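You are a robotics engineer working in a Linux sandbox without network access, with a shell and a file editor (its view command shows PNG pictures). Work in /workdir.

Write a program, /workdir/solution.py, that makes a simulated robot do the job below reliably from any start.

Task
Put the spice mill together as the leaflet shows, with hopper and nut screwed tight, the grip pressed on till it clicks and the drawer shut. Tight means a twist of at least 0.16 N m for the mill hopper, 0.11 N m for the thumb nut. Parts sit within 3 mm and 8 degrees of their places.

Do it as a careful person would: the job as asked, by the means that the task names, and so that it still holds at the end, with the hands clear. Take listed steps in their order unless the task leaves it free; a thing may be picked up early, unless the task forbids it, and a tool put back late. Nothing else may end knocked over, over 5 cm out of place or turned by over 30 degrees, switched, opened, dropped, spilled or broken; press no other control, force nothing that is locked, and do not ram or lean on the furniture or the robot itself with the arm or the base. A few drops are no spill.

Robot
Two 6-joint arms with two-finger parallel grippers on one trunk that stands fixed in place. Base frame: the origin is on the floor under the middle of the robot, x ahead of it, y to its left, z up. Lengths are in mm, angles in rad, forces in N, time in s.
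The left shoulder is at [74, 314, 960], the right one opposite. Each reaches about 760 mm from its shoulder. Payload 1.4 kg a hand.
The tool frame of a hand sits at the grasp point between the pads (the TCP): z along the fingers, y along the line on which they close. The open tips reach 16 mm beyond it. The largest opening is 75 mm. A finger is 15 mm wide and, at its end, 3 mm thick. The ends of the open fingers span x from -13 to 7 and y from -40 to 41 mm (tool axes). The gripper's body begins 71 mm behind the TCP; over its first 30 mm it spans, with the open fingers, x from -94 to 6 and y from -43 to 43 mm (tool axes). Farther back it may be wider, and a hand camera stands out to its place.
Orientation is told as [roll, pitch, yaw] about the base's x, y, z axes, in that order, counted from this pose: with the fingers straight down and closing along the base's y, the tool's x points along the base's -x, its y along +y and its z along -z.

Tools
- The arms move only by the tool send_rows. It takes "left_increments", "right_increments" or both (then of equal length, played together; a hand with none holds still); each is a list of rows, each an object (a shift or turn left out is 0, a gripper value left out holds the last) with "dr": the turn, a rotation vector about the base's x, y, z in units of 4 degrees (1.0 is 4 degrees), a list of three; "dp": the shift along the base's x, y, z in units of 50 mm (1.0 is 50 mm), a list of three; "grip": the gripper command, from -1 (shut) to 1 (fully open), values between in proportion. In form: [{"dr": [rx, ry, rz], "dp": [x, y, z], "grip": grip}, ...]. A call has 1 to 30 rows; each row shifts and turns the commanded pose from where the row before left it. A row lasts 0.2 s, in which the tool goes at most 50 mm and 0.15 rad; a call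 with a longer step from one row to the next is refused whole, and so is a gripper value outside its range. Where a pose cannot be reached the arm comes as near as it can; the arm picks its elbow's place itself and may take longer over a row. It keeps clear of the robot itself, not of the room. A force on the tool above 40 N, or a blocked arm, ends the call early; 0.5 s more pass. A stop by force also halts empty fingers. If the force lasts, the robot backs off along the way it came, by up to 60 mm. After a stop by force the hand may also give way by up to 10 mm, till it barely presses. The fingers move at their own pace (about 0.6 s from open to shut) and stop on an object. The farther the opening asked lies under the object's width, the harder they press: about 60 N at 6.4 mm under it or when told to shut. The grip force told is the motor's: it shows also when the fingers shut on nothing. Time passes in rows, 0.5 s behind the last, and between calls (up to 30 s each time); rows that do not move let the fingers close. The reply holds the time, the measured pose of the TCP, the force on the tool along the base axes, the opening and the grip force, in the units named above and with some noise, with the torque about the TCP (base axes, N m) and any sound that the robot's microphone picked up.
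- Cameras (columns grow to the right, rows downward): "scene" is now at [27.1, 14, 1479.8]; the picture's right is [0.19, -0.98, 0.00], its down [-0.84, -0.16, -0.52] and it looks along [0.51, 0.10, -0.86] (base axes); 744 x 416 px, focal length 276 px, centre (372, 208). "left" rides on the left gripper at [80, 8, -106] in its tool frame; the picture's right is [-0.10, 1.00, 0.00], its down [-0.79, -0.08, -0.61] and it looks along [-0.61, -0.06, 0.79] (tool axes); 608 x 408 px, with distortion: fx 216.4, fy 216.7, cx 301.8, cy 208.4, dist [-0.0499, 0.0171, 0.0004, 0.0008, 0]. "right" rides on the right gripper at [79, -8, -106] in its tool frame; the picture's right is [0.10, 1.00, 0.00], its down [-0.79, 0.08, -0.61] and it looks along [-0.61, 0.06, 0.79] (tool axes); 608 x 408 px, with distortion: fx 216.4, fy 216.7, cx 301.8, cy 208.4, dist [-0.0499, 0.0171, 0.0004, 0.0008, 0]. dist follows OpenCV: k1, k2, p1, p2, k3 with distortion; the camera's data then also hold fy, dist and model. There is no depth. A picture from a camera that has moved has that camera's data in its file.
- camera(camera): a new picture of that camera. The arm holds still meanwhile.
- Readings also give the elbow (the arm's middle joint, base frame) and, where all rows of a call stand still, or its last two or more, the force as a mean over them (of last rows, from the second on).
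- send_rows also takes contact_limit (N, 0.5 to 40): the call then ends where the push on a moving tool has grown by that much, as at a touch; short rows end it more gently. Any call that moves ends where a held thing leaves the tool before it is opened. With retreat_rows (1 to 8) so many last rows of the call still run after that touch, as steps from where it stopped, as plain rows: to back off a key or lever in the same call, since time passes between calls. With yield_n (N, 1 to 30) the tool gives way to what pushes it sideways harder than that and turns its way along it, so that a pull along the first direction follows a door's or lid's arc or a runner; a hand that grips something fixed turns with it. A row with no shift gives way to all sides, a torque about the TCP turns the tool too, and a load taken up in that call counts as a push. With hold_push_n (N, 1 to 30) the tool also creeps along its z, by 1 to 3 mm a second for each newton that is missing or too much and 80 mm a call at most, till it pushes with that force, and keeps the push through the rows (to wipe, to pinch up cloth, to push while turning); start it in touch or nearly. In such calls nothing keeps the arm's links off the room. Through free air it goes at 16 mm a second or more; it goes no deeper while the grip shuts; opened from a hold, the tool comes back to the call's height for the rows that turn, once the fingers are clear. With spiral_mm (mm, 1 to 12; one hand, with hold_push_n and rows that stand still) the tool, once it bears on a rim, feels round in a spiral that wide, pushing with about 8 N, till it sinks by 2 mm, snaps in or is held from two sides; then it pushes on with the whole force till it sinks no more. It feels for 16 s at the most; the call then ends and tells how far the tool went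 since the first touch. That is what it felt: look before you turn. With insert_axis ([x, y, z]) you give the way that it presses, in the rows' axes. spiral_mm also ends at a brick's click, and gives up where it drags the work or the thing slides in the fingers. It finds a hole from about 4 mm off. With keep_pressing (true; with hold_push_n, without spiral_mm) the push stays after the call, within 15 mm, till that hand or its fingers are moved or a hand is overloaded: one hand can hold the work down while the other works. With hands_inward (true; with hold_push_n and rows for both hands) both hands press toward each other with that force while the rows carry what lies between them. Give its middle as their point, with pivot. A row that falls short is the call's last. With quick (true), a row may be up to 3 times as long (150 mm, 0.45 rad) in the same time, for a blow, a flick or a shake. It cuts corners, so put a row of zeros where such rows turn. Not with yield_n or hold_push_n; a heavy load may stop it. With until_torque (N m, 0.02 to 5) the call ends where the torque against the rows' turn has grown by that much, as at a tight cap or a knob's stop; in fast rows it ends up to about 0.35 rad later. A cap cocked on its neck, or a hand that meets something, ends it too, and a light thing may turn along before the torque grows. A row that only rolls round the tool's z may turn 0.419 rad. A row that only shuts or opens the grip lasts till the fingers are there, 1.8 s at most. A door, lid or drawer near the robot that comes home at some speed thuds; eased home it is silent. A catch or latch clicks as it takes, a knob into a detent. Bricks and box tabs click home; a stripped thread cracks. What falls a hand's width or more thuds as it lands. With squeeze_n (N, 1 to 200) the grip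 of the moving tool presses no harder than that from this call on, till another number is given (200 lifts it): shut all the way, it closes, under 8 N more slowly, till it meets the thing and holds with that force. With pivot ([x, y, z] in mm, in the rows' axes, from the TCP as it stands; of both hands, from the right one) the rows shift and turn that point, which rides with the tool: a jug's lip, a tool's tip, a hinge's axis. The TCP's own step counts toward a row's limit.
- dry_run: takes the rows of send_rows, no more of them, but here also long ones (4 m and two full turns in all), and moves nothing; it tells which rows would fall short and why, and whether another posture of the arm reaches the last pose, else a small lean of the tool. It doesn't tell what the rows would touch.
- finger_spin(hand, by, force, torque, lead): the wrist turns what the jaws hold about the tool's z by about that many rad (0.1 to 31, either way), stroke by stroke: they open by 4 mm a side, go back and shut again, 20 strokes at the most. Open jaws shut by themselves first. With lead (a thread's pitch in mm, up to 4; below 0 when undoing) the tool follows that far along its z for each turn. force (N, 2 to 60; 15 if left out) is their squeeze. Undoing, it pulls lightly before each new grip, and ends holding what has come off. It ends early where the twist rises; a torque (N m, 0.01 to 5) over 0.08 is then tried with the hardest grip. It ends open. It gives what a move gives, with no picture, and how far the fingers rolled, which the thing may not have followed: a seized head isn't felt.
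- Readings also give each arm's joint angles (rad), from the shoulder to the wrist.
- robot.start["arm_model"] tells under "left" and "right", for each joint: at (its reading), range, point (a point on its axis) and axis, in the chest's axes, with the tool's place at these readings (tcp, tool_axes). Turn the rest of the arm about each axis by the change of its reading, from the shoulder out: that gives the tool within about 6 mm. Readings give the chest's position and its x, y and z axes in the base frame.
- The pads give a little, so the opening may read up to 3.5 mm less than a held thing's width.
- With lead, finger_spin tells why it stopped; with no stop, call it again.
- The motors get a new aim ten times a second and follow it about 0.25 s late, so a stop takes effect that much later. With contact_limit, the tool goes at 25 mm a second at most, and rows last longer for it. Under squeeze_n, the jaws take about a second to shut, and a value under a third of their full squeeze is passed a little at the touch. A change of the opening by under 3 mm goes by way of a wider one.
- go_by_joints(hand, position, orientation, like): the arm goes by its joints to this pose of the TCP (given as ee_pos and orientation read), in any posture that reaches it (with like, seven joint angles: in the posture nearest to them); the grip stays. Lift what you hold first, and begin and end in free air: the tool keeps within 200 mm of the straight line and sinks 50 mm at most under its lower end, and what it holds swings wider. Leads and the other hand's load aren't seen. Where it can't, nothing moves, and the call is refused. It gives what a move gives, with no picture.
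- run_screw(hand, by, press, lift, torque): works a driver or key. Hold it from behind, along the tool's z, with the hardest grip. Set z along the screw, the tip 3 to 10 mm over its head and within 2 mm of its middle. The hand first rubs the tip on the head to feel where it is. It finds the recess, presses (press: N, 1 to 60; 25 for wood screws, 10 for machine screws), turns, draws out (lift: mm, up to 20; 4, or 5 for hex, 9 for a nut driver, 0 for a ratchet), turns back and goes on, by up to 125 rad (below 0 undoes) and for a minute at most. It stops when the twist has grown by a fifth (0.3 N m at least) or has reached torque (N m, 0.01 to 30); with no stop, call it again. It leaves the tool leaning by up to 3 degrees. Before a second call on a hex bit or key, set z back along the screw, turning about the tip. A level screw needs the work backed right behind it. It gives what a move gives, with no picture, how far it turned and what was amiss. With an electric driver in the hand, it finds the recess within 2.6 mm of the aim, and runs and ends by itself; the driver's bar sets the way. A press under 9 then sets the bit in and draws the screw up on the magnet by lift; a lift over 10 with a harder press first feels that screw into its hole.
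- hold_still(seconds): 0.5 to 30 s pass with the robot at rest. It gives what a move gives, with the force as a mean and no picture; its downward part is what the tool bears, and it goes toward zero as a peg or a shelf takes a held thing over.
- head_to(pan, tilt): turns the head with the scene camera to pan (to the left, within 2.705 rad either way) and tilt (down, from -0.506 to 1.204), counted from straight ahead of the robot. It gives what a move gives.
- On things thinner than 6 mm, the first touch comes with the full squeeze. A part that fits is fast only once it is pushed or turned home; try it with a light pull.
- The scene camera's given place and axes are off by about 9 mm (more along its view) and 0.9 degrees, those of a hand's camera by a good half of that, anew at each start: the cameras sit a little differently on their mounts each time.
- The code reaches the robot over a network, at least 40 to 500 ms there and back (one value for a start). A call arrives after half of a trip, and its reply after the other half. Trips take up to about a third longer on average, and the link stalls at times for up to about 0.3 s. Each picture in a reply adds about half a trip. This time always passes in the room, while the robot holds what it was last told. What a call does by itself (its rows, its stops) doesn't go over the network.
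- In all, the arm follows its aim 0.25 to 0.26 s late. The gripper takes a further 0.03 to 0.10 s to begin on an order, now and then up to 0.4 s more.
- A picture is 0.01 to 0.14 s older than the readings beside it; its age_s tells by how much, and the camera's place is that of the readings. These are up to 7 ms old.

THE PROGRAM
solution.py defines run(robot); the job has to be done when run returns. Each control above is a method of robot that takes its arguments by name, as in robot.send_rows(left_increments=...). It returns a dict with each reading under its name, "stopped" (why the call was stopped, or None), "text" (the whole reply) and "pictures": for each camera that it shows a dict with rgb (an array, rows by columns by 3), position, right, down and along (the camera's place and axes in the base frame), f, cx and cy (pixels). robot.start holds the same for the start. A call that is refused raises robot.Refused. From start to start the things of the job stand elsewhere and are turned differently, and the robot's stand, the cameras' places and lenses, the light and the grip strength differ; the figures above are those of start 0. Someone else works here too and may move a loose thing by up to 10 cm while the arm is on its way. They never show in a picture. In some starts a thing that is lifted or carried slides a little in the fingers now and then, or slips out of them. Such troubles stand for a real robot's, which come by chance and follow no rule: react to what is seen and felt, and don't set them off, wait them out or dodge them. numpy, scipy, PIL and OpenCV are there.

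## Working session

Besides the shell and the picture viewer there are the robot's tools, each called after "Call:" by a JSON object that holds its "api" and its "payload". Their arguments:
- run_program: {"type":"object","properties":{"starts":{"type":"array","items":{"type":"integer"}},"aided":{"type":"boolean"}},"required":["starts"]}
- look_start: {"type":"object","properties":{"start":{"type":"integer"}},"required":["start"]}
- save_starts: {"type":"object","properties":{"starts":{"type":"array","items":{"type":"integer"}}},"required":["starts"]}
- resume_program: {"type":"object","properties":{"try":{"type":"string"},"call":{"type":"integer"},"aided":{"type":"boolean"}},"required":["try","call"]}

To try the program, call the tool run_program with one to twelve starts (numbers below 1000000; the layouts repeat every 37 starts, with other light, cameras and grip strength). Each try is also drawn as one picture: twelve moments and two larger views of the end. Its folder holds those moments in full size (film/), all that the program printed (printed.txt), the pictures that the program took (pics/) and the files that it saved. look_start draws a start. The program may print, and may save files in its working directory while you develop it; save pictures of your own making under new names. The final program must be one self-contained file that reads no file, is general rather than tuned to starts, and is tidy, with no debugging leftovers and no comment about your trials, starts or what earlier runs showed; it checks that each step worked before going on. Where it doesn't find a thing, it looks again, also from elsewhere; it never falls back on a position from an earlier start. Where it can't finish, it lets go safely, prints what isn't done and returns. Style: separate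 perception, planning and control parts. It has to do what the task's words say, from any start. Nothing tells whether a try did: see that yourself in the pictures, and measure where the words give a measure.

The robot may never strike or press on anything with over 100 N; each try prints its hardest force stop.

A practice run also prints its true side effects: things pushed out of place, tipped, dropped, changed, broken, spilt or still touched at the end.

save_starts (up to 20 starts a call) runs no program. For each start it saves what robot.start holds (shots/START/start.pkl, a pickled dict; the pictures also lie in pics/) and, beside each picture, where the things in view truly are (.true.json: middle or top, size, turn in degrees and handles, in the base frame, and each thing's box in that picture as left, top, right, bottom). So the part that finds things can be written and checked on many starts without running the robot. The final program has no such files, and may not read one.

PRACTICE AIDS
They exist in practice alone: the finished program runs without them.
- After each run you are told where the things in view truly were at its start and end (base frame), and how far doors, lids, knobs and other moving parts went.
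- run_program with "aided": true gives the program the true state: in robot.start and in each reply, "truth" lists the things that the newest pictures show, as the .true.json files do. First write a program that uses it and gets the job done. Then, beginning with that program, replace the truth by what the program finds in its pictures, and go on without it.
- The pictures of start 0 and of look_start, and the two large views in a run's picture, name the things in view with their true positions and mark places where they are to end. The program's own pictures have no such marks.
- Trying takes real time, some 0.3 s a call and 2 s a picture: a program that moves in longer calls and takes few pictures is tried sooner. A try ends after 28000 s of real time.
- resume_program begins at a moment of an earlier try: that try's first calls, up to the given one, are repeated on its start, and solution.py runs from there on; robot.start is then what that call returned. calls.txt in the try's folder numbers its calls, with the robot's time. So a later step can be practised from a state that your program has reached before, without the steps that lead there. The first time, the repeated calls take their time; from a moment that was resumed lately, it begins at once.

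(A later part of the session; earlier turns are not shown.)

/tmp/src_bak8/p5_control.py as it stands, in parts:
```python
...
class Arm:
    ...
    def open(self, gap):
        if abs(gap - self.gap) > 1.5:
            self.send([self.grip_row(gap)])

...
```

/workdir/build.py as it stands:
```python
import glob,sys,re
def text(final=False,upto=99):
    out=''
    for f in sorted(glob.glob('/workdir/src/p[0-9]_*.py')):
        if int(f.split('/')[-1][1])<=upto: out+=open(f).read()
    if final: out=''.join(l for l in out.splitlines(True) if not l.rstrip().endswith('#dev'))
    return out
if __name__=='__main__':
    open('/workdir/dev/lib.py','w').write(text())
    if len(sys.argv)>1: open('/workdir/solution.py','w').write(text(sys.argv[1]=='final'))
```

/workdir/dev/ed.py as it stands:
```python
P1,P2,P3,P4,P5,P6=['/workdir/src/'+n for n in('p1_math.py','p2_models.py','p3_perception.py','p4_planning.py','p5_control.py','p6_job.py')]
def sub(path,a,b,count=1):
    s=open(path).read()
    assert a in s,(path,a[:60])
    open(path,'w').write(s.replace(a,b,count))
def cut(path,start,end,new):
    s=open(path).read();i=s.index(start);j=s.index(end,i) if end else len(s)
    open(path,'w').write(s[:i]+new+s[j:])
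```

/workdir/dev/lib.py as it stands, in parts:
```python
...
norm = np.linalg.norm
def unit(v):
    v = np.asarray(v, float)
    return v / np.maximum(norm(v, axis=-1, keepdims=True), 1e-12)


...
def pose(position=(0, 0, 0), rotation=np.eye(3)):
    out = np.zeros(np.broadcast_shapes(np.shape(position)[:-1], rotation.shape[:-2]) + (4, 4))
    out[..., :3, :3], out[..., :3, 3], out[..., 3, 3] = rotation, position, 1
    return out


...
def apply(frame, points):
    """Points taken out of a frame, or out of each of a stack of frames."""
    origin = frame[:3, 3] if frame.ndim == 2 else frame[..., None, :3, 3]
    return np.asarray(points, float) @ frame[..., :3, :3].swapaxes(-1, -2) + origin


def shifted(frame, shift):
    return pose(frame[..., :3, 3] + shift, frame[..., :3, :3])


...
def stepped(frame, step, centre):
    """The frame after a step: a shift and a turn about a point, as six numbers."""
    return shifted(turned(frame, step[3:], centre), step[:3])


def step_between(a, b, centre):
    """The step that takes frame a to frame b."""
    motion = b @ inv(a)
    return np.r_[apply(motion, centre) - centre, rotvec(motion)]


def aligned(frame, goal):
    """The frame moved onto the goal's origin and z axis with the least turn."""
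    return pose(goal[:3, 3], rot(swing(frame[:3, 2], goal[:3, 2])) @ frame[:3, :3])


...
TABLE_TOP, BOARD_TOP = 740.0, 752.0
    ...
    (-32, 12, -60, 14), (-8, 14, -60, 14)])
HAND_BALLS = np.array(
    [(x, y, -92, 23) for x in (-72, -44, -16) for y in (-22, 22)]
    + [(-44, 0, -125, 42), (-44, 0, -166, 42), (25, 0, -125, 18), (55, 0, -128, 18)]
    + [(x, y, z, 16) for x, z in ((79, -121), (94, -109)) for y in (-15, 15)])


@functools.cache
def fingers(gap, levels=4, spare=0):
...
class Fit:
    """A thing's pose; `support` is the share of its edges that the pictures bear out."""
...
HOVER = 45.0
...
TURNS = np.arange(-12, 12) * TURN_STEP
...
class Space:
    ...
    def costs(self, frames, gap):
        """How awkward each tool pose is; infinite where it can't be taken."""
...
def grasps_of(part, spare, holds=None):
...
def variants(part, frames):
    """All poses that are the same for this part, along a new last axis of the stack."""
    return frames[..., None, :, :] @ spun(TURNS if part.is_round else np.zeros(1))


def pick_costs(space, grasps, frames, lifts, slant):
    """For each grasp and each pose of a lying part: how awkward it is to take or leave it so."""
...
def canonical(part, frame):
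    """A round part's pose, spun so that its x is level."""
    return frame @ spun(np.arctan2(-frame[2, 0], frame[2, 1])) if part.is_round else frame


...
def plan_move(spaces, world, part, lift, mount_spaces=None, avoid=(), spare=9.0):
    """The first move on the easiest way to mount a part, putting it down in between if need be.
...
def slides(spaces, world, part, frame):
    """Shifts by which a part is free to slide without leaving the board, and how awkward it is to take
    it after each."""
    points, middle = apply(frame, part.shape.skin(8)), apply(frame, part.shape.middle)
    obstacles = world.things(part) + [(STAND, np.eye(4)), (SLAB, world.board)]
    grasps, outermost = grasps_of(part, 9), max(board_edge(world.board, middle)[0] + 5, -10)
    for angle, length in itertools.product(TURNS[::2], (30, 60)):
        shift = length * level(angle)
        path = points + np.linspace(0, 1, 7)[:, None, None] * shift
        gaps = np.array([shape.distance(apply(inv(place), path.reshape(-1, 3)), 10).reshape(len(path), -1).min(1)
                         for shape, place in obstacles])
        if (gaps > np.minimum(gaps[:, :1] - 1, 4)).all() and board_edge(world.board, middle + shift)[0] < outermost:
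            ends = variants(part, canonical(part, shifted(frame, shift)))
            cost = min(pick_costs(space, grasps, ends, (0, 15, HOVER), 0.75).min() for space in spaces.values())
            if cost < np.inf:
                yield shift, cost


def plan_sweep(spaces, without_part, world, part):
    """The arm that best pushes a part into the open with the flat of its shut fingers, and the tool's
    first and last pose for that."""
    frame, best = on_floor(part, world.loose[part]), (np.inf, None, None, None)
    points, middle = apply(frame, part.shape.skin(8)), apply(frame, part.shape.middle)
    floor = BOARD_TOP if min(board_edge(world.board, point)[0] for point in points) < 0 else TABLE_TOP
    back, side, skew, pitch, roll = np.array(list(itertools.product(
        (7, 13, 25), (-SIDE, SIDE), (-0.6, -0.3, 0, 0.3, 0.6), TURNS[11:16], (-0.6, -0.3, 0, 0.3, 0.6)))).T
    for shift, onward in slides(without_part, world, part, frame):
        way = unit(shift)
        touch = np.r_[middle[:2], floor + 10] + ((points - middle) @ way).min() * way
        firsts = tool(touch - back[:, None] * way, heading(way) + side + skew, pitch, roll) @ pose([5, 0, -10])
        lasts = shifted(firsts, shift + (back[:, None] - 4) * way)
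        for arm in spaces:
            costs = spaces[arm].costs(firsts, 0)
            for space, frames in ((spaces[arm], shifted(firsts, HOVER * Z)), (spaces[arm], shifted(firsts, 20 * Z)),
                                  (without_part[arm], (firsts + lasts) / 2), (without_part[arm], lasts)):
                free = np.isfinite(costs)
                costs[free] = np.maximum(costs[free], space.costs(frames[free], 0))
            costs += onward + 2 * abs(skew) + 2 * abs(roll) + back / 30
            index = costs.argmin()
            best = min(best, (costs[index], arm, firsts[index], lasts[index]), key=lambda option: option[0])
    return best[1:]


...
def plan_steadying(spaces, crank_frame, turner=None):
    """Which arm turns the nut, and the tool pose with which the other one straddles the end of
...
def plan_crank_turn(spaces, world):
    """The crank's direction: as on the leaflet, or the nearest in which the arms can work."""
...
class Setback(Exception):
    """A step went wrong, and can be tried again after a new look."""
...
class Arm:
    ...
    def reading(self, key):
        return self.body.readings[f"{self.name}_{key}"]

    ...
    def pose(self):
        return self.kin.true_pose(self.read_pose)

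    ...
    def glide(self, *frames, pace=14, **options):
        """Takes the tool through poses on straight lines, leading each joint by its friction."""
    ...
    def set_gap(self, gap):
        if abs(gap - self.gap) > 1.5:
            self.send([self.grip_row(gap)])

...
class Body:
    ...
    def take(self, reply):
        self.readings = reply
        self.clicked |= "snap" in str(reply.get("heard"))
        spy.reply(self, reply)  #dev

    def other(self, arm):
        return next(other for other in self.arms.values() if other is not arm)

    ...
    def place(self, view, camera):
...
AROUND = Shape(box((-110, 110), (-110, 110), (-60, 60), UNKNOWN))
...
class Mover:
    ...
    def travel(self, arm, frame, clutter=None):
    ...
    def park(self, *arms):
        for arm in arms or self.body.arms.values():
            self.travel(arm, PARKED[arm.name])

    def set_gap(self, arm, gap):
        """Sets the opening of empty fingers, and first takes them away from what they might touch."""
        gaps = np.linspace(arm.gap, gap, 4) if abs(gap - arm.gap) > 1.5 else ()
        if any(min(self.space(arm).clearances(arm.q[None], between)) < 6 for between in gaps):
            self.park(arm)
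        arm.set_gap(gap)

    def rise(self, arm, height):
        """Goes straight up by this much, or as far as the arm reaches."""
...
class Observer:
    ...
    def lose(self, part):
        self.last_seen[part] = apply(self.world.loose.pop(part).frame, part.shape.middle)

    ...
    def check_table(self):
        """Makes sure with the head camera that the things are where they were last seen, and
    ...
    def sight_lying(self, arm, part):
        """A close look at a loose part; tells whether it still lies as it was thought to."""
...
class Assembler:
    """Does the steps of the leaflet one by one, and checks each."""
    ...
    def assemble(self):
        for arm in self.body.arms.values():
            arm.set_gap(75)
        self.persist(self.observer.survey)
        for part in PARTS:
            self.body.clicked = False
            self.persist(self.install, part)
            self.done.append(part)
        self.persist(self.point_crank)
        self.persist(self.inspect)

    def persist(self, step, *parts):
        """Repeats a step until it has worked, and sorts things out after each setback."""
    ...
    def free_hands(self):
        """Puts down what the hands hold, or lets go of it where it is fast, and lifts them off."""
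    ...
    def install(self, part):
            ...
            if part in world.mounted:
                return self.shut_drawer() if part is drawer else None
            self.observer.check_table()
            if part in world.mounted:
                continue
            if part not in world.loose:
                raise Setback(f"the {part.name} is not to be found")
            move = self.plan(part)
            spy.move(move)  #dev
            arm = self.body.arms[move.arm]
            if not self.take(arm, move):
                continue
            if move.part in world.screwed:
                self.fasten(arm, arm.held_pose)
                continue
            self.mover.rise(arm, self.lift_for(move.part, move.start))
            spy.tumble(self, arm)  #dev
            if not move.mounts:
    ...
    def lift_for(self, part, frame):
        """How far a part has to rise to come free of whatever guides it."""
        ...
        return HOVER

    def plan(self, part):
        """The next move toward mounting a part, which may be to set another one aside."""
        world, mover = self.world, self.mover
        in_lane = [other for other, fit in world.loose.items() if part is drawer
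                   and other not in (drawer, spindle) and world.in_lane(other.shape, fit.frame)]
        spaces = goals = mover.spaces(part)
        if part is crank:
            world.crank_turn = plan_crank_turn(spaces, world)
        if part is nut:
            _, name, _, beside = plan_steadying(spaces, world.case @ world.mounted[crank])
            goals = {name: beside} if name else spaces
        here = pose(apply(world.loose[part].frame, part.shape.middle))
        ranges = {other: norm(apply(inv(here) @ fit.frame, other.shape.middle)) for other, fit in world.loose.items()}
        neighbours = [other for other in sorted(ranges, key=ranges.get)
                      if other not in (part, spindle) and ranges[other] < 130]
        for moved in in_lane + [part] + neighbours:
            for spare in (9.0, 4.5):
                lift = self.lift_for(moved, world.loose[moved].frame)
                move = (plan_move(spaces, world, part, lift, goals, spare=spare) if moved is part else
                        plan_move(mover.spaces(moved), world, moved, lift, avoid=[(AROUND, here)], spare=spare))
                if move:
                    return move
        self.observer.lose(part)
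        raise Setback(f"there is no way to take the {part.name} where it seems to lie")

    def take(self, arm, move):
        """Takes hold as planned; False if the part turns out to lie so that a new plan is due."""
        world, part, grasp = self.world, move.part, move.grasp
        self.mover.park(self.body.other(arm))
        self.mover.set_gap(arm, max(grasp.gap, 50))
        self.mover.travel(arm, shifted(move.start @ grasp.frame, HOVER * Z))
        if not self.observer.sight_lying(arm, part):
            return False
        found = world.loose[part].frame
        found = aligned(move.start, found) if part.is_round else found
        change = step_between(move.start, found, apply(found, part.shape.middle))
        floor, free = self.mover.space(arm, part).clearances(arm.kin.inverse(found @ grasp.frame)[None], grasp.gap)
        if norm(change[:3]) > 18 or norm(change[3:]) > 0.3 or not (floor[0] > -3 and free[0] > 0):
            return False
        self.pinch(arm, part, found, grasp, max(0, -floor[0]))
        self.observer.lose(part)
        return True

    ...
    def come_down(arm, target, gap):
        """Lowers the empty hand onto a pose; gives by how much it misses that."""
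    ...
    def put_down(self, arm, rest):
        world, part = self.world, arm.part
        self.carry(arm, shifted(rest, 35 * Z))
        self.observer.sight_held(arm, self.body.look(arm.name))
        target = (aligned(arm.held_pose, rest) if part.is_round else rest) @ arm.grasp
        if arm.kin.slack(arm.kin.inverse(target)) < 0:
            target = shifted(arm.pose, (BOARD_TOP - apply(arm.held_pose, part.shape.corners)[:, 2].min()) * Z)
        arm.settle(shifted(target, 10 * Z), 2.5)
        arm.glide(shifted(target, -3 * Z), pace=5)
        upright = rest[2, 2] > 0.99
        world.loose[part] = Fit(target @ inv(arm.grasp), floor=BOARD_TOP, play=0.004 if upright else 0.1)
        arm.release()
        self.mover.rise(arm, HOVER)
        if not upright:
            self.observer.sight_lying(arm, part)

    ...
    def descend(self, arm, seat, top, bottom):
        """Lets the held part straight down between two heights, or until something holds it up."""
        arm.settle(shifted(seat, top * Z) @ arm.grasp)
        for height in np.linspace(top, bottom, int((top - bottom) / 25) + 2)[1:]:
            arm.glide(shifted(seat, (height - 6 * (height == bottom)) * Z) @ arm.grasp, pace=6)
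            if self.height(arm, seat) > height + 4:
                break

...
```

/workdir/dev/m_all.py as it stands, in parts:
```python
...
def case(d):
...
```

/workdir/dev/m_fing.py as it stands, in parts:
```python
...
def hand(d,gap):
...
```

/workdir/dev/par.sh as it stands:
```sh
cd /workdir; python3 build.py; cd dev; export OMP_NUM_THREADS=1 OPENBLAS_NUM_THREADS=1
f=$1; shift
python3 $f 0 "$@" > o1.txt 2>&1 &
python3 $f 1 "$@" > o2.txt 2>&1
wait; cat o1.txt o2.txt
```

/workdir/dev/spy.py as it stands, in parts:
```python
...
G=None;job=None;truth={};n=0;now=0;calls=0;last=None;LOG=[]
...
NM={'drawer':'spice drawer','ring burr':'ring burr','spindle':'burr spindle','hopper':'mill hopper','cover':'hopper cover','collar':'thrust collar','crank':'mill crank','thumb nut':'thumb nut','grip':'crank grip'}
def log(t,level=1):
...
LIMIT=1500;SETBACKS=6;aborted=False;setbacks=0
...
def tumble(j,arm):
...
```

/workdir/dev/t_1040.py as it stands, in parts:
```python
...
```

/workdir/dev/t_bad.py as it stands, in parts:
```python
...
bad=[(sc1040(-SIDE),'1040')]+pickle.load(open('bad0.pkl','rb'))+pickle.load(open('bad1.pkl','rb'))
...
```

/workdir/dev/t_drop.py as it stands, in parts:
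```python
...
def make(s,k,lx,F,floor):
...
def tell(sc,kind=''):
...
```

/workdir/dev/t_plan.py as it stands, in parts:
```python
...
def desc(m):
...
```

```bash
cd /workdir/dev; python3 - <<'E'
from ed import *
sub(P4,"itertools.product(TURNS[::2], (30, 60)):","itertools.product(TURNS[::2], (30, 60, 100)):")
sub(P4,"np.linspace(0, 1, 7)[:, None, None] * shift","np.linspace(0, 1, length // 10 + 1)[:, None, None] * shift")
sub(P4,"""            for space, frames in ((spaces[arm], shifted(firsts, HOVER * Z)), (spaces[arm], shifted(firsts, 20 * Z)),
                                  (without_part[arm], (firsts + lasts) / 2), (without_part[arm], lasts)):
                free = np.isfinite(costs)
                costs[free] = np.maximum(costs[free], space.costs(frames[free], 0))
            costs += onward + 2 * abs(skew) + 2 * abs(roll) + back / 30
""","""            checks = [(spaces[arm], shifted(firsts, height * Z)) for height in (HOVER, 20)]
            checks += [(without_part[arm], frames) for frames in np.linspace(lasts, firsts, 4, False)]
            for space, frames in checks:
                free = np.isfinite(costs)
                costs[free] = np.maximum(costs[free], space.costs(frames[free], 0))
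            costs += onward + 2 * abs(skew) + 2 * abs(roll) + back / 30 + norm(shift) / 100
""")
cut(P6,'''    def plan(self, part):''','''    def take(self, arm, move):''','''    def plan(self, part):
        """The next move toward mounting a part, which may be to set another one aside; None if there
        is no way to take it."""
        world, mover = self.world, self.mover
        spaces = goals = mover.spaces(part)
        if part is crank:
            world.crank_turn = plan_crank_turn(spaces, world)
        if part is nut:
            _, name, _, beside = plan_steadying(spaces, world.case @ world.mounted[crank])
            goals = {name: beside} if name else spaces
        others = {other: apply(fit.frame, other.shape.middle) for other, fit in world.loose.items()
                  if other not in (part, spindle)}
        in_lane = [other for other in others if part is drawer and world.in_lane(other.shape, world.loose[other].frame)]
        here = apply(world.loose[part].frame, part.shape.middle)
        if spy.force_sweep(world, part): return None  #dev
        move = self.first_move(in_lane, here) or self.first_move([part], here, goals)
        if move:
            return move
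        unhindered = self.first_move([part], here, goals, *others)
        if unhindered:
            here = apply(unhindered.start @ unhindered.grasp.frame, PALM)
        neighbours = [other for other in others if norm(others[other] - here) < 130]
        return self.first_move(sorted(neighbours, key=lambda other: norm(others[other] - here)), here)

    def first_move(self, parts, place, goals=None, *ignored):
        """A move for the first of these parts that has one: toward the mill if the arms' room there is
        given as `goals`, or else aside and clear of a place."""
        world = self.world
        for part, spare in itertools.product(parts, (9.0, 4.5)):
            move = plan_move(self.mover.spaces(part, *ignored), world, part, self.lift_for(part, world.loose[part].frame),
                             goals, () if goals else [(AROUND, pose(place))], spare)
            if move:
                return move
        return None

    def sweep(self, part):
        """Pushes a part that can't be taken where it lies out into the open."""
        world, mover, planned = self.world, self.mover, self.world.loose[part].frame
        name, first, last = plan_sweep(mover.spaces(), mover.spaces(part), world, part)
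        if name is None:
            self.observer.lose(part)
            raise Setback(f"there is no way to take the {part.name} where it seems to lie")
        spy.sweep(world, part, name, first, last)  #dev
        arm = self.body.arms[name]
        mover.park(self.body.other(arm))
        mover.set_gap(arm, 0)
        mover.travel(arm, shifted(first, HOVER * Z))
        if not self.observer.sight_lying(arm, part):
            return
        change = self.change(part, planned)
        if norm(change[:3]) < 12 and norm(change[3:]) < 0.3:
            self.come_down(arm, shifted(first, change[:3]), 0)
            self.observer.lose(part)
            arm.glide(shifted(last, change[:3]), pace=3, most_lag=20)
            spy.log("swept: miss %s F %s" % ((arm.pose - last)[:3, 3].round(1), arm.reading("ft_force")))  #dev
            arm.glide(shifted(arm.pose, 10 * unit((first - last)[:3, 3])))
            mover.rise(arm, HOVER)

    def change(self, part, planned):
        """The step from the pose that a loose part was planned for to the one that it is seen in."""
        found = self.world.loose[part].frame
        found = aligned(planned, found) if part.is_round else found
        return step_between(planned, found, apply(planned, part.shape.middle))

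''')
sub(P6,"""            spy.move(move)  #dev
""","""            if move is None:
                self.sweep(part)
                continue
            spy.move(move)  #dev
""")
sub(P6,"""        found = world.loose[part].frame
        found = aligned(move.start, found) if part.is_round else found
        change = step_between(move.start, found, apply(found, part.shape.middle))
""","""        change = self.change(part, move.start)
        found = stepped(move.start, change, apply(move.start, part.shape.middle))
""")
sub(P6,"""        world, part, grasp = self.world, move.part, move.grasp
        self.mover.park""","""        part, grasp = move.part, move.grasp
        self.mover.park""")
sub(P6,"""(height - 6 * (height == bottom)) * Z) @ arm.grasp, pace=6)""","""(height - 6 * (height == bottom)) * Z) @ arm.grasp, pace=4)""")
sub(P6,"arm.glide(shifted(target, -3 * Z), pace=5)","arm.glide(shifted(target, -3 * Z), pace=4)")
sub(P2,"""HAND_BALLS = np.array(""","""PALM = np.array([-45, 0, -35])
HAND_BALLS = np.array(""")
E
cat ed.py; sed -n 1,49p spy.py
```

```text
P1,P2,P3,P4,P5,P6=['/workdir/src/'+n for n in('p1_math.py','p2_models.py','p3_perception.py','p4_planning.py','p5_control.py','p6_job.py')]
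def sub(path,a,b,count=1):
    s=open(path).read()
    assert a in s,(path,a[:60])
    open(path,'w').write(s.replace(a,b,count))
def cut(path,start,end,new):
    s=open(path).read();i=s.index(start);j=s.index(end,i) if end else len(s)
    open(path,'w').write(s[:i]+new+s[j:])
"""development logging only"""
import numpy as np,pickle,time,cv2
G=None;job=None;truth={};n=0;now=0;calls=0;last=None;LOG=[]
np.set_printoptions(precision=2,suppress=True,linewidth=200)
NM={'drawer':'spice drawer','ring burr':'ring burr','spindle':'burr spindle','hopper':'mill hopper','cover':'hopper cover','collar':'thrust collar','crank':'mill crank','thumb nut':'thumb nut','grip':'crank grip'}
def log(t,level=1):
    s='%4.0fs c%d #%d %s'%(now,calls,n-1,t)
    open('log.txt','a').write('%d %s\n'%(level,s))
def note(r):
    for t in r.get('truth') or []: truth[t['name']]=dict(t,pic=n)
def reply(body,r):
    global now,calls
    now=r['time'];calls+=1
    if r['stopped'] and 'torque' not in r['stopped'] or r.get('heard'): log('STOP %s heard %s'%(r['stopped'],r.get('heard')))
    with open('calls.pkl','ab') as f: pickle.dump(dict(t=now,c=calls,**{h:dict(cmd=a.command,pose=a.read_pose,F=a.reading('ft_force'),M=a.reading('torque'),gap=a.gap,part=a.part and a.part.name) for h,a in body.arms.items()}),f)
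    if now>LIMIT: abort('time')
LIMIT=1500;SETBACKS=6;aborted=False;setbacks=0
def abort(why):
    global aborted
    if not aborted: aborted=True;log('ABORT '+why);raise G['Impasse']('development limit: '+why)
def setback(s):
    global setbacks
    setbacks+=1;log('SETBACK %s'%s)
    if setbacks>=SETBACKS: abort('setbacks')
def picture(body,cam,r):
    global n,last,calls
    note(r);n+=1;calls+=1;last=r['pictures'][cam]
def view(body,cam,v):
    W=job.world
    d=dict(pic=last,cam=cam,frame=v.frame,balls=v.balls,white=v.white,gap=body.arms[cam].gap if cam!='scene' else None,truth=dict(truth),
      board=W.board,case=W.case,table=None,turn=W.crank_turn,leaflets=W.leaflets,loose={p.name:(f.frame,f.floor,f.play) for p,f in W.loose.items()},mounted={p.name:f for p,f in W.mounted.items()},
      arms={h:dict(pose=a.pose,mount=a.kin.mount,errors=a.kin.errors,given=a.kin.given_mount,base=a.kin.given_base,part=a.part and a.part.name,grasp=a.grasp,gap=a.gap) for h,a in body.arms.items()})
    pickle.dump(d,open('view_%03d.pkl'%(n-1),'wb'))
def tw(W):
    T=truth.get('spice mill case')
    if T is None: return None
    return W.case@G['inv'](G['pose'](np.r_[T['centre'][:2],752],G['about'](2,np.radians(T['yaw'])))@G['pose']([0,5,0]))
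def versus(W,p,F):
    t=truth.get(NM[p.name]);M=tw(W)
    if t is None or M is None: return ''
    e=G['apply'](F,p.shape.middle)-G['apply'](M,t['centre'])
    y='' if p.is_round else ' dyaw %.1f'%G['wrap'](np.degrees(G['heading'](F[:3,0])-G['heading'](M[:3,0]))-t['yaw'],360)
    return ' |true%s err %s tilt %s%s'%('' if t['pic']==n-1 else '(old)',e.round(1),t['tilt'],y)
def tilt(F): return np.degrees(np.arccos(np.clip(F[2,2],-1,1)))
def calibrated(body,W,mis):
    T=truth.get('spice mill case');log('calibrated max misfit %.1f mean %.1f case %s'%(mis.max(),mis.mean(),W.case[:3,3].round(1))+(' err %s'%(G['apply'](W.case,G['CASE'].middle)-T['centre']).round(1) if T else ''))
def found(W,p,f,tag):
    if f.frame is None: log('%s %s NONE'%(tag,p.name));return
    log('%s %s %.2f (%.2f) at %s tilt %.0f'%(tag,p.name,f.score,f.support,G['apply'](f.frame,p.shape.middle).round(),tilt(f.frame))+versus(W,p,f.frame))
```

```bash
cd /workdir/dev; python3 - <<'E'
from ed import *
sub(P6,"""        if spy.force_sweep(world, part): return None  #dev
""","")
sub(P6,"""            arm.glide(shifted(last, change[:3]), pace=3, most_lag=20)
""","""            for frame in np.linspace(first, last, int(norm(last - first) / 25) + 2)[1:]:
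                arm.glide(shifted(frame, change[:3]), pace=3, most_lag=15)
""")
sub(P6,"""        name, first, last = plan_sweep(mover.spaces(), mover.spaces(part), world, part)
        if name is None:
""","""        name, first, last = plan_sweep(mover.spaces(), mover.spaces(part), world, part)
        if name is None or world.loose[part].floor not in (BOARD_TOP, TABLE_TOP):
""")
sub(P6,"""        self.persist(self.observer.survey)
""","""        self.persist(self.observer.survey)
        spy.scenario(self)  #dev
""")
sub(P6,"""            move = plan_move(self.mover.spaces(part, *ignored), world, part, self.lift_for(part, world.loose[part].frame),
                             goals, () if goals else [(AROUND, pose(place))], spare)
""","""            lift, avoid = self.lift_for(part, world.loose[part].frame), () if goals else [(AROUND, pose(place))]
            move = plan_move(self.mover.spaces(part, *ignored), world, part, lift, goals, avoid, spare)
""")
open('spy.py','a').write('''
def true_at(p):
    t=truth.get(NM[p.name]);return t and '%s tilt %s'%(t['centre'],t['tilt'])
def sweep(W,p,h,A,B):
    log('SWEEP %s %s %s > %s yaw %.0f pitch %.0f side %.2f; true %s'%(p.name,h,A[:3,3].round(),(B-A)[:3,3].round(),np.degrees(G['heading'](-A[:3,0])),np.degrees(np.arctan2(-A[2,0],-A[2,2])),A[2,1],true_at(p)))
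SCENARIO=True
def scenario(j):
    global victim2,tumbled,LIMIT,SETBACKS
    if not SCENARIO: return
    W=j.world;LIMIT=760;SETBACKS=12
    if np.linalg.norm(W.loose[G['collar']].frame[:2,3]-[508,424])<15 and np.linalg.norm(W.case[:2,3]-[474,31])<15: log('ORDINARY');return
    rng=np.random.default_rng()
    for k,name in enumerate(rng.permutation(['crank','crank','grip','nut','ring','collar','spindle','hopper','cover','drawer'])):
        part=G[name];victim2=part.name;tumbled=name!='spindle' and (k%3==2 or name=='drawer')
        if now>LIMIT-110: break
        log('TEST %s %s'%(name,'as it is' if tumbled else 'tumbled'))
        def drop():
            j.observer.check_table()
            if tumbled or part not in W.loose: return
            m=j.first_move([part],np.zeros(3))
            if not m: return
            arm=j.body.arms[m.arm]
            if j.take(arm,m):
                j.mover.rise(arm,j.lift_for(part,m.start));tumble(j,arm);j.put_down(arm,m.end)
        j.persist(drop)
        if part not in W.loose: log('LOST');continue
        try: j.sweep(part)
        except G['Setback'] as e: log('SWEEP SETBACK %s'%e);j.free_hands()
        j.observer.check_table()
        log('AFTER %s true %s'%(name,true_at(part)))
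    raise G['Impasse']('scenario over')
''')
E
cd ..; python3 build.py dev; python3 dev/names.py | grep -v "unused local"; cd dev; cat > t_job.py <<'E'
"""plan() of the job on the bad scenes"""
from t_bad import *
import types
class FakeMover:
    def spaces(self,*wo): return spaces(self.W,*wo)
for sc,kind in bad[int(sys.argv[1])::2]:
    W,p=make(*sc);t=time.time();j=Assembler.__new__(Assembler);j.world=W;j.mover=FakeMover();j.mover.W=W;o=''
    for k in range(5):
        m=j.plan(p)
        if m is None:
            h,A,B=plan_sweep(spaces(W),spaces(W,p),W,p)
            if h is None: o+=' STUCK';break
            d=(B-A)[:3,3];W.loose[p].frame=shifted(W.loose[p].frame,d-5*unit(d));o+=' sweep%s'%d.round();continue
        o+=' %s:%s'%(m.part.name,desc(m))
        if m.part is p: break
        W.loose[m.part]=Fit(m.end,floor=752)
    print(tell(sc,kind),'%.1fs'%(time.time()-t),'\n     ',o,flush=True)
E
bash par.sh t_job.py
```

```text
stored, never read set()
lines 2899 longest 120
1040 L4 crank tilt 90 board [ 154. -142.] base [ 578. -111.  760.] case [142. 104.] 10.6s 
       sweep[  0. -33.   0.] crank:R*(p27>30 c17.0)
fell L21 ring burr tilt 90 board [192. 246.] base [652. 383. 761.] case [-246.  142.] 4.8s 
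       STUCK
fell L20 grip tilt 78 board [-190.  -40.] base [270. -44. 753.] case [  40. -240.] 2.9s 
       STUCK
fell L10 spindle tilt 96 board [ 98. 125.] base [522.  85. 761.] case [-125.   48.] 2.6s 
       STUCK
moved L2 crank tilt 0 board [ 144. -107.] base [ 608. -183.  766.] case [109.  90.] 13.2s 
       sweep[-52. -89.   0.] crank:R*(p30>30 c7.1)
fell L21 spindle tilt 96 board [ 92. 124.] base [552. 261. 761.] case [-124.   42.] 5.3s 
       hopper:L*(p30>30 c3.3) sweep[69.  0.  0.] spindle:L(p36>-60 c4.7)
fell L30 grip tilt 78 board [ 148. -126.] base [608. -60. 765.] case [126.  98.] 3.9s 
       sweep[   0. -109.    0.] grip:R(p-33>45 c2.3)
fell L35 collar tilt 90 board [189. 222.] base [580. 283. 755.] case [-222.  140.] 3.9s 
       sweep[  0. 103.   0.] collar:L*(p30>120 c6.4)
fell L9 grip tilt 78 board [  57. -166.] base [ 446. -170.  765.] case [ 31. -92.] 5.2s 
       sweep[-40. -70.   0.] grip:R(p-3>75 c4.9)
fell L7 hopper tilt 90 board [ 66. 113.] base [490. 144. 781.] case [-113.   16.] 3.8s 
       sweep[-51.   0.   0.] hopper:L*(p30>120 c7.1)
fell L20 ring burr tilt 180 board [83. 99.] base [543.  95. 764.] case [-99.  33.] 5.7s 
       sweep[-81.  -0.   0.] ring burr:L*(p45>-135 c8.9)
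fell L26 ring burr tilt 180 board [ 82. 110.] base [471. 248. 764.] case [-110.   31.] 18.0s 
       collar:L*(p30>30 c3.3) sweep[33.  0.  0.] sweep[39.  0.  0.] ring burr:L*(p-30>150 c11.2)
```

```bash
cd /workdir/dev; cat > t_u.py <<'E'
from t_bad import *
class FakeMover:
    def spaces(self,*wo): return spaces(self.W,*wo)
for sc,kind in (bad[0],bad[2]):
    W,p=make(*sc);j=Assembler.__new__(Assembler);j.world=W;j.mover=FakeMover();j.mover.W=W
    others=[o for o in W.loose if o not in(p,spindle)]
    m=j.first_move([p],np.zeros(3),spaces(W,p),*others);print(tell(sc),m and desc(m))
    if m:
        here=apply(m.start@m.grasp.frame,PALM);print(here.round(),{o.name:round(norm(apply(W.loose[o].frame,o.shape.middle)-here)) for o in others})
    S=spaces(W,p,*others);G=grasps_of(p,4.5);st=variants(p,canonical(p,W.loose[p].frame))
    for h,s in S.items():
        c=pick_costs(s,G,st,(0,15,45),0.75)
        for i in np.flatnonzero(np.isfinite(c.min(1))): print('  ',h,G[i].hold.point,np.degrees(G[i].pitch).round(),c[i].min().round(1))
    for o in others:
        S=spaces(W,p,o)
        if any(np.isfinite(pick_costs(s,G,st,(0,15,45),0.75)).any() for s in S.values()): print('  blocker',o.name,W.loose[o].frame[:3,3].round())
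E
python3 t_u.py
```

```text
 L4 crank tilt 90 board [ 154. -142.] base [ 578. -111.  760.] case [142. 104.] R*(p45>-45 c17.3)
[ 546. -102.  831.] {'thumb nut': 212, 'grip': 148}
   right (70.0, 0, 20) -45.0 2.5
  blocker grip [ 467. -212.  752.]
 L21 ring burr tilt 90 board [192. 246.] base [652. 383. 761.] case [-246.  142.] L*(p30>-60 c10.7)
[648. 417. 814.] {'hopper': 146, 'cover': 343, 'collar': 216, 'crank': 668, 'thumb nut': 433, 'grip': 564}
   left (0, 0, 12) -60.0 3.6
  blocker hopper [512. 379. 752.]
```

```bash
cd /workdir/dev; python3 - <<'E'
from ed import *
sub(P2,"""PALM = np.array([-45, 0, -35])
""","")
sub(P2,"""     + [(x, y, z, 16) for x, z in ((79, -121), (94, -109)) for y in (-15, 15)])
"""[1:],"""    + [(x, y, z, 16) for x, z in ((79, -121), (94, -109)) for y in (-15, 15)])
# Halfway between the fingertips and the camera, which are the lowest parts of a leaning hand.
UNDER_HAND = np.array([47, 0, -47])
""")
sub(P6,"grasp.frame, PALM)","grasp.frame, UNDER_HAND)")
sub(P4,"floor + 10]","floor + 5]")
sub(P4,"@ pose([5, 0, -10])","@ pose([-2, 0, -16])")
E
bash par.sh t_job.py; SEED=10 bash par.sh t_drop.py 900;  bash par.sh t_job.py
```

```text
1040 L4 crank tilt 90 board [ 154. -142.] base [ 578. -111.  760.] case [142. 104.] 9.3s 
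       grip:R*(p30>30 c3.3) crank:R*(p45>-45 c14.2)
fell L21 ring burr tilt 90 board [192. 246.] base [652. 383. 761.] case [-246.  142.] 6.3s 
       hopper:L*(p30>30 c3.2) ring burr:L*(p30>-60 c10.8)
fell L20 grip tilt 78 board [-190.  -40.] base [270. -44. 753.] case [  40. -240.] 2.7s 
       STUCK
fell L10 spindle tilt 96 board [ 98. 125.] base [522.  85. 761.] case [-125.   48.] 2.5s 
       STUCK
moved L2 crank tilt 0 board [ 144. -107.] base [ 608. -183.  766.] case [109.  90.] 11.9s 
       sweep[-32. -55.   0.] crank:R*(p15>15 c8.1)
fell L21 spindle tilt 96 board [ 92. 124.] base [552. 261. 761.] case [-124.   42.] 5.0s 
       hopper:L*(p30>30 c3.3) sweep[69.  0.  0.] spindle:L(p36>-60 c4.7)
fell L30 grip tilt 78 board [ 148. -126.] base [608. -60. 765.] case [126.  98.] 3.9s 
       sweep[   0. -121.    0.] grip:R(p-33>45 c2.4)
fell L35 collar tilt 90 board [189. 222.] base [580. 283. 755.] case [-222.  140.] 3.3s 
       sweep[  0. 109.   0.] collar:L*(p30>120 c5.5)
fell L9 grip tilt 78 board [  57. -166.] base [ 446. -170.  765.] case [ 31. -92.] 4.5s 
       sweep[-54. -94.   0.] grip:R(p-18>60 c1.4)
fell L7 hopper tilt 90 board [ 66. 113.] base [490. 144. 781.] case [-113.   16.] 3.3s 
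       sweep[-51.   0.   0.] hopper:L*(p30>120 c7.1)
fell L20 ring burr tilt 180 board [83. 99.] base [543.  95. 764.] case [-99.  33.] 5.3s 
       sweep[-81.  -0.   0.] ring burr:L*(p45>-135 c8.9)
fell L26 ring burr tilt 180 board [ 82. 110.] base [471. 248. 764.] case [-110.   31.] 21.8s 
       collar:L*(p30>30 c3.3) sweep[39.  0.  0.] sweep[34. 20.  0.] sweep[ 0. 39.  0.] ring burr:L*(p45>-135 c12.4)
fell L22 spindle tilt 96 board [ 92. 127.] base [481. 193. 761.] case [-127.   42.]
fell L28 thumb nut tilt 0 board [ 43. -84.] base [467.  89. 763.] case [84. -7.]
fell L15 thumb nut tilt 180 board [ 21. -84.] base [481. -18. 763.] case [ 84. -29.]
fell L20 spindle tilt 96 board [120. 181.] base [580. 177. 761.] case [-181.   70.]
fell L25 drawer tilt 0 board [ 163. -150.] base [ 693. -154.  774.] case [150. 113.]
fell L12 spindle tilt 96 board [20. 82.] base [444. 113. 761.] case [-82. -30.]
bad 6 needs clearing 0 of 900 85s
fell L21 ring burr tilt 180 board [143. 126.] base [603. 263. 764.] case [-126.   93.]
fell L28 spindle tilt 96 board [94. 79.] base [518. 252. 761.] case [-79.  44.]
fell L32 collar tilt 90 board [-50.  -3.] base [445.  28. 767.] case [   3. -100.]
fell L16 spindle tilt 96 board [ 71. 136.] base [500. 234. 761.] case [-136.   21.]
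fell L18 thumb nut tilt 0 board [ 82. -86.] base [506. -55. 763.] case [86. 32.]
fell L33 spindle tilt 96 board [118. 138.] base [507.  63. 761.] case [-138.   68.]
fell L0 grip tilt 78 board [ 221. -247.] base [ 645. -145.  753.] case [247. 171.]
bad 7 needs clearing 0 of 900 79s
1040 L4 crank tilt 90 board [ 154. -142.] base [ 578. -111.  760.] case [142. 104.] 9.6s 
       grip:R*(p30>30 c3.3) crank:R*(p45>-45 c14.2)
fell L28 thumb nut tilt 0 board [ 43. -84.] base [467.  89. 763.] case [84. -7.] 5.4s 
       sweep[-69.  -0.   0.] thumb nut:L(p30>30 c2.3)
fell L20 spindle tilt 96 board [120. 181.] base [580. 177. 761.] case [-181.   70.] 4.2s 
       sweep[-16.  29.   0.] spindle:L*(p39>135 c9.4)
fell L12 spindle tilt 96 board [20. 82.] base [444. 113. 761.] case [-82. -30.] 4.3s 
       sweep[-109.   -0.    0.] spindle:L(p51>-45 c4.6)
fell L28 spindle tilt 96 board [94. 79.] base [518. 252. 761.] case [-79.  44.] 4.0s 
       sweep[63.  0.  0.] spindle:L*(p21>-75 c9.5)
fell L16 spindle tilt 96 board [ 71. 136.] base [500. 234. 761.] case [-136.   21.] 6.9s 
       cover:L*(p30>30 c3.5) sweep[ 16. -29.   0.] spindle:L(p36>-60 c5.2)
fell L33 spindle tilt 96 board [118. 138.] base [507.  63. 761.] case [-138.   68.] 4.1s 
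       sweep[16. 29.  0.] spindle:L*(p39>135 c10.5)
fell L22 spindle tilt 96 board [ 92. 127.] base [481. 193. 761.] case [-127.   42.] 6.2s 
       cover:L*(p30>30 c3.3) sweep[63.  0.  0.] spindle:L(p36>-60 c4.6)
fell L15 thumb nut tilt 180 board [ 21. -84.] base [481. -18. 763.] case [ 84. -29.] 5.6s 
       sweep[109.   0.   0.] thumb nut:R*(p45>-135 c12.5)
fell L25 drawer tilt 0 board [ 163. -150.] base [ 693. -154.  774.] case [150. 113.] 7.0s 
       collar:R*(p30>30 c3.2) STUCK
fell L21 ring burr tilt 180 board [143. 126.] base [603. 263. 764.] case [-126.   93.] 5.8s 
       sweep[20. 34.  0.] ring burr:L*(p45>-135 c10.9)
fell L32 collar tilt 90 board [-50.  -3.] base [445.  28. 767.] case [   3. -100.] 10.1s 
       thumb nut:L*(p30>30 c3.2) sweep[-20. -34.   0.] collar:L(p45>-45 c3.5)
fell L18 thumb nut tilt 0 board [ 82. -86.] base [506. -55. 763.] case [86. 32.] 6.0s 
       sweep[-109.   -0.    0.] thumb nut:L(p30>30 c3.3)
fell L0 grip tilt 78 board [ 221. -247.] base [ 645. -145.  753.] case [247. 171.] 3.1s 
       STUCK
```

```bash
cd /workdir && ls && ls src dev runs | head -150 && wc -l src/*.py
```

```text
build.py
dev
k0.py
mont.py
pics
runs
shots
solution.py
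src
start0
tab.py
tab2.py
v
dev:
__pycache__
arm.pkl
bad0.pkl
bad1.pkl
cal.pkl
cal_025_start37.pkl
cal_025_start39.pkl
cal_025_start43.pkl
cal_025_start44.pkl
cal_025_start46.pkl
cal_025_start47.pkl
cal_025_start48.pkl
cal_025_start51.pkl
cal_025_start54.pkl
cal_025_start60.pkl
cal_025_start62.pkl
cal_025_start68.pkl
cl.py
collect.py
data.py
ed.py
ex.py
kin.py
lib.py
log_13.pkl
m_all.py
m_arm.py
m_arm2.py
m_case.py
m_fing.py
m_fr.py
m_fr2.py
mfit.py
mon.py
names.py
o1.txt
o2.txt
pal0.pkl
pal1.pkl
par.sh
rp.py
spy.py
st_hop.pkl
st_hop2.pkl
sv.py
t1.py
t2.py
t_1040.py
t_b.py
t_bad.py
t_board.py
t_cal.py
t_close.py
t_crank.py
t_crank2.py
t_crank3.py
t_drop.py
t_fallen.py
t_held.py
t_held2.py
t_job.py
t_knob.py
t_leaf.py
t_leaf2.py
t_leaf3.py
t_leaf4.py
t_like.py
t_moved.py
t_noplan.py
t_pal.py
t_plan.py
t_probe.py
t_r.py
t_regrip.py
t_sag.py
t_scene.py
t_scores.py
t_stiff.py
t_survey.py
t_sweep.py
t_swing.py
t_top.py
t_u.py
t_why.py
t_wide.py
t_x.py
t_y.py

runs:
002_start1
004_start0
005_start0
006_start9
007_start31
007_start32
008_start31
009_start13
009_start3
009_start34
009_start9
010_start13
011_start13
012_start13
013_start13
014_start13
015_start13
016_start13
017_start13
018_start13
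019_start13
020_start13
021_start13
022_start13
023_start13
024_start13
025_start37
025_start39
025_start43
025_start44
025_start46
025_start47
025_start48
025_start51
025_start54
025_start60
025_start62
025_start68
026_start13
027_start13
027_start3
027_start31
027_start32
027_start34
027_start9
028_start103
028_start105
028_start75
028_start77
028_start79
028_start82
028_start85
028_start87
028_start88
028_start91
028_start97
028_start99
029_start114
029_start119
029_start120
   301 src/p1_math.py
   254 src/p2_models.py
   563 src/p3_perception.py
   525 src/p4_planning.py
   324 src/p5_control.py
   992 src/p6_job.py
  2959 total
```

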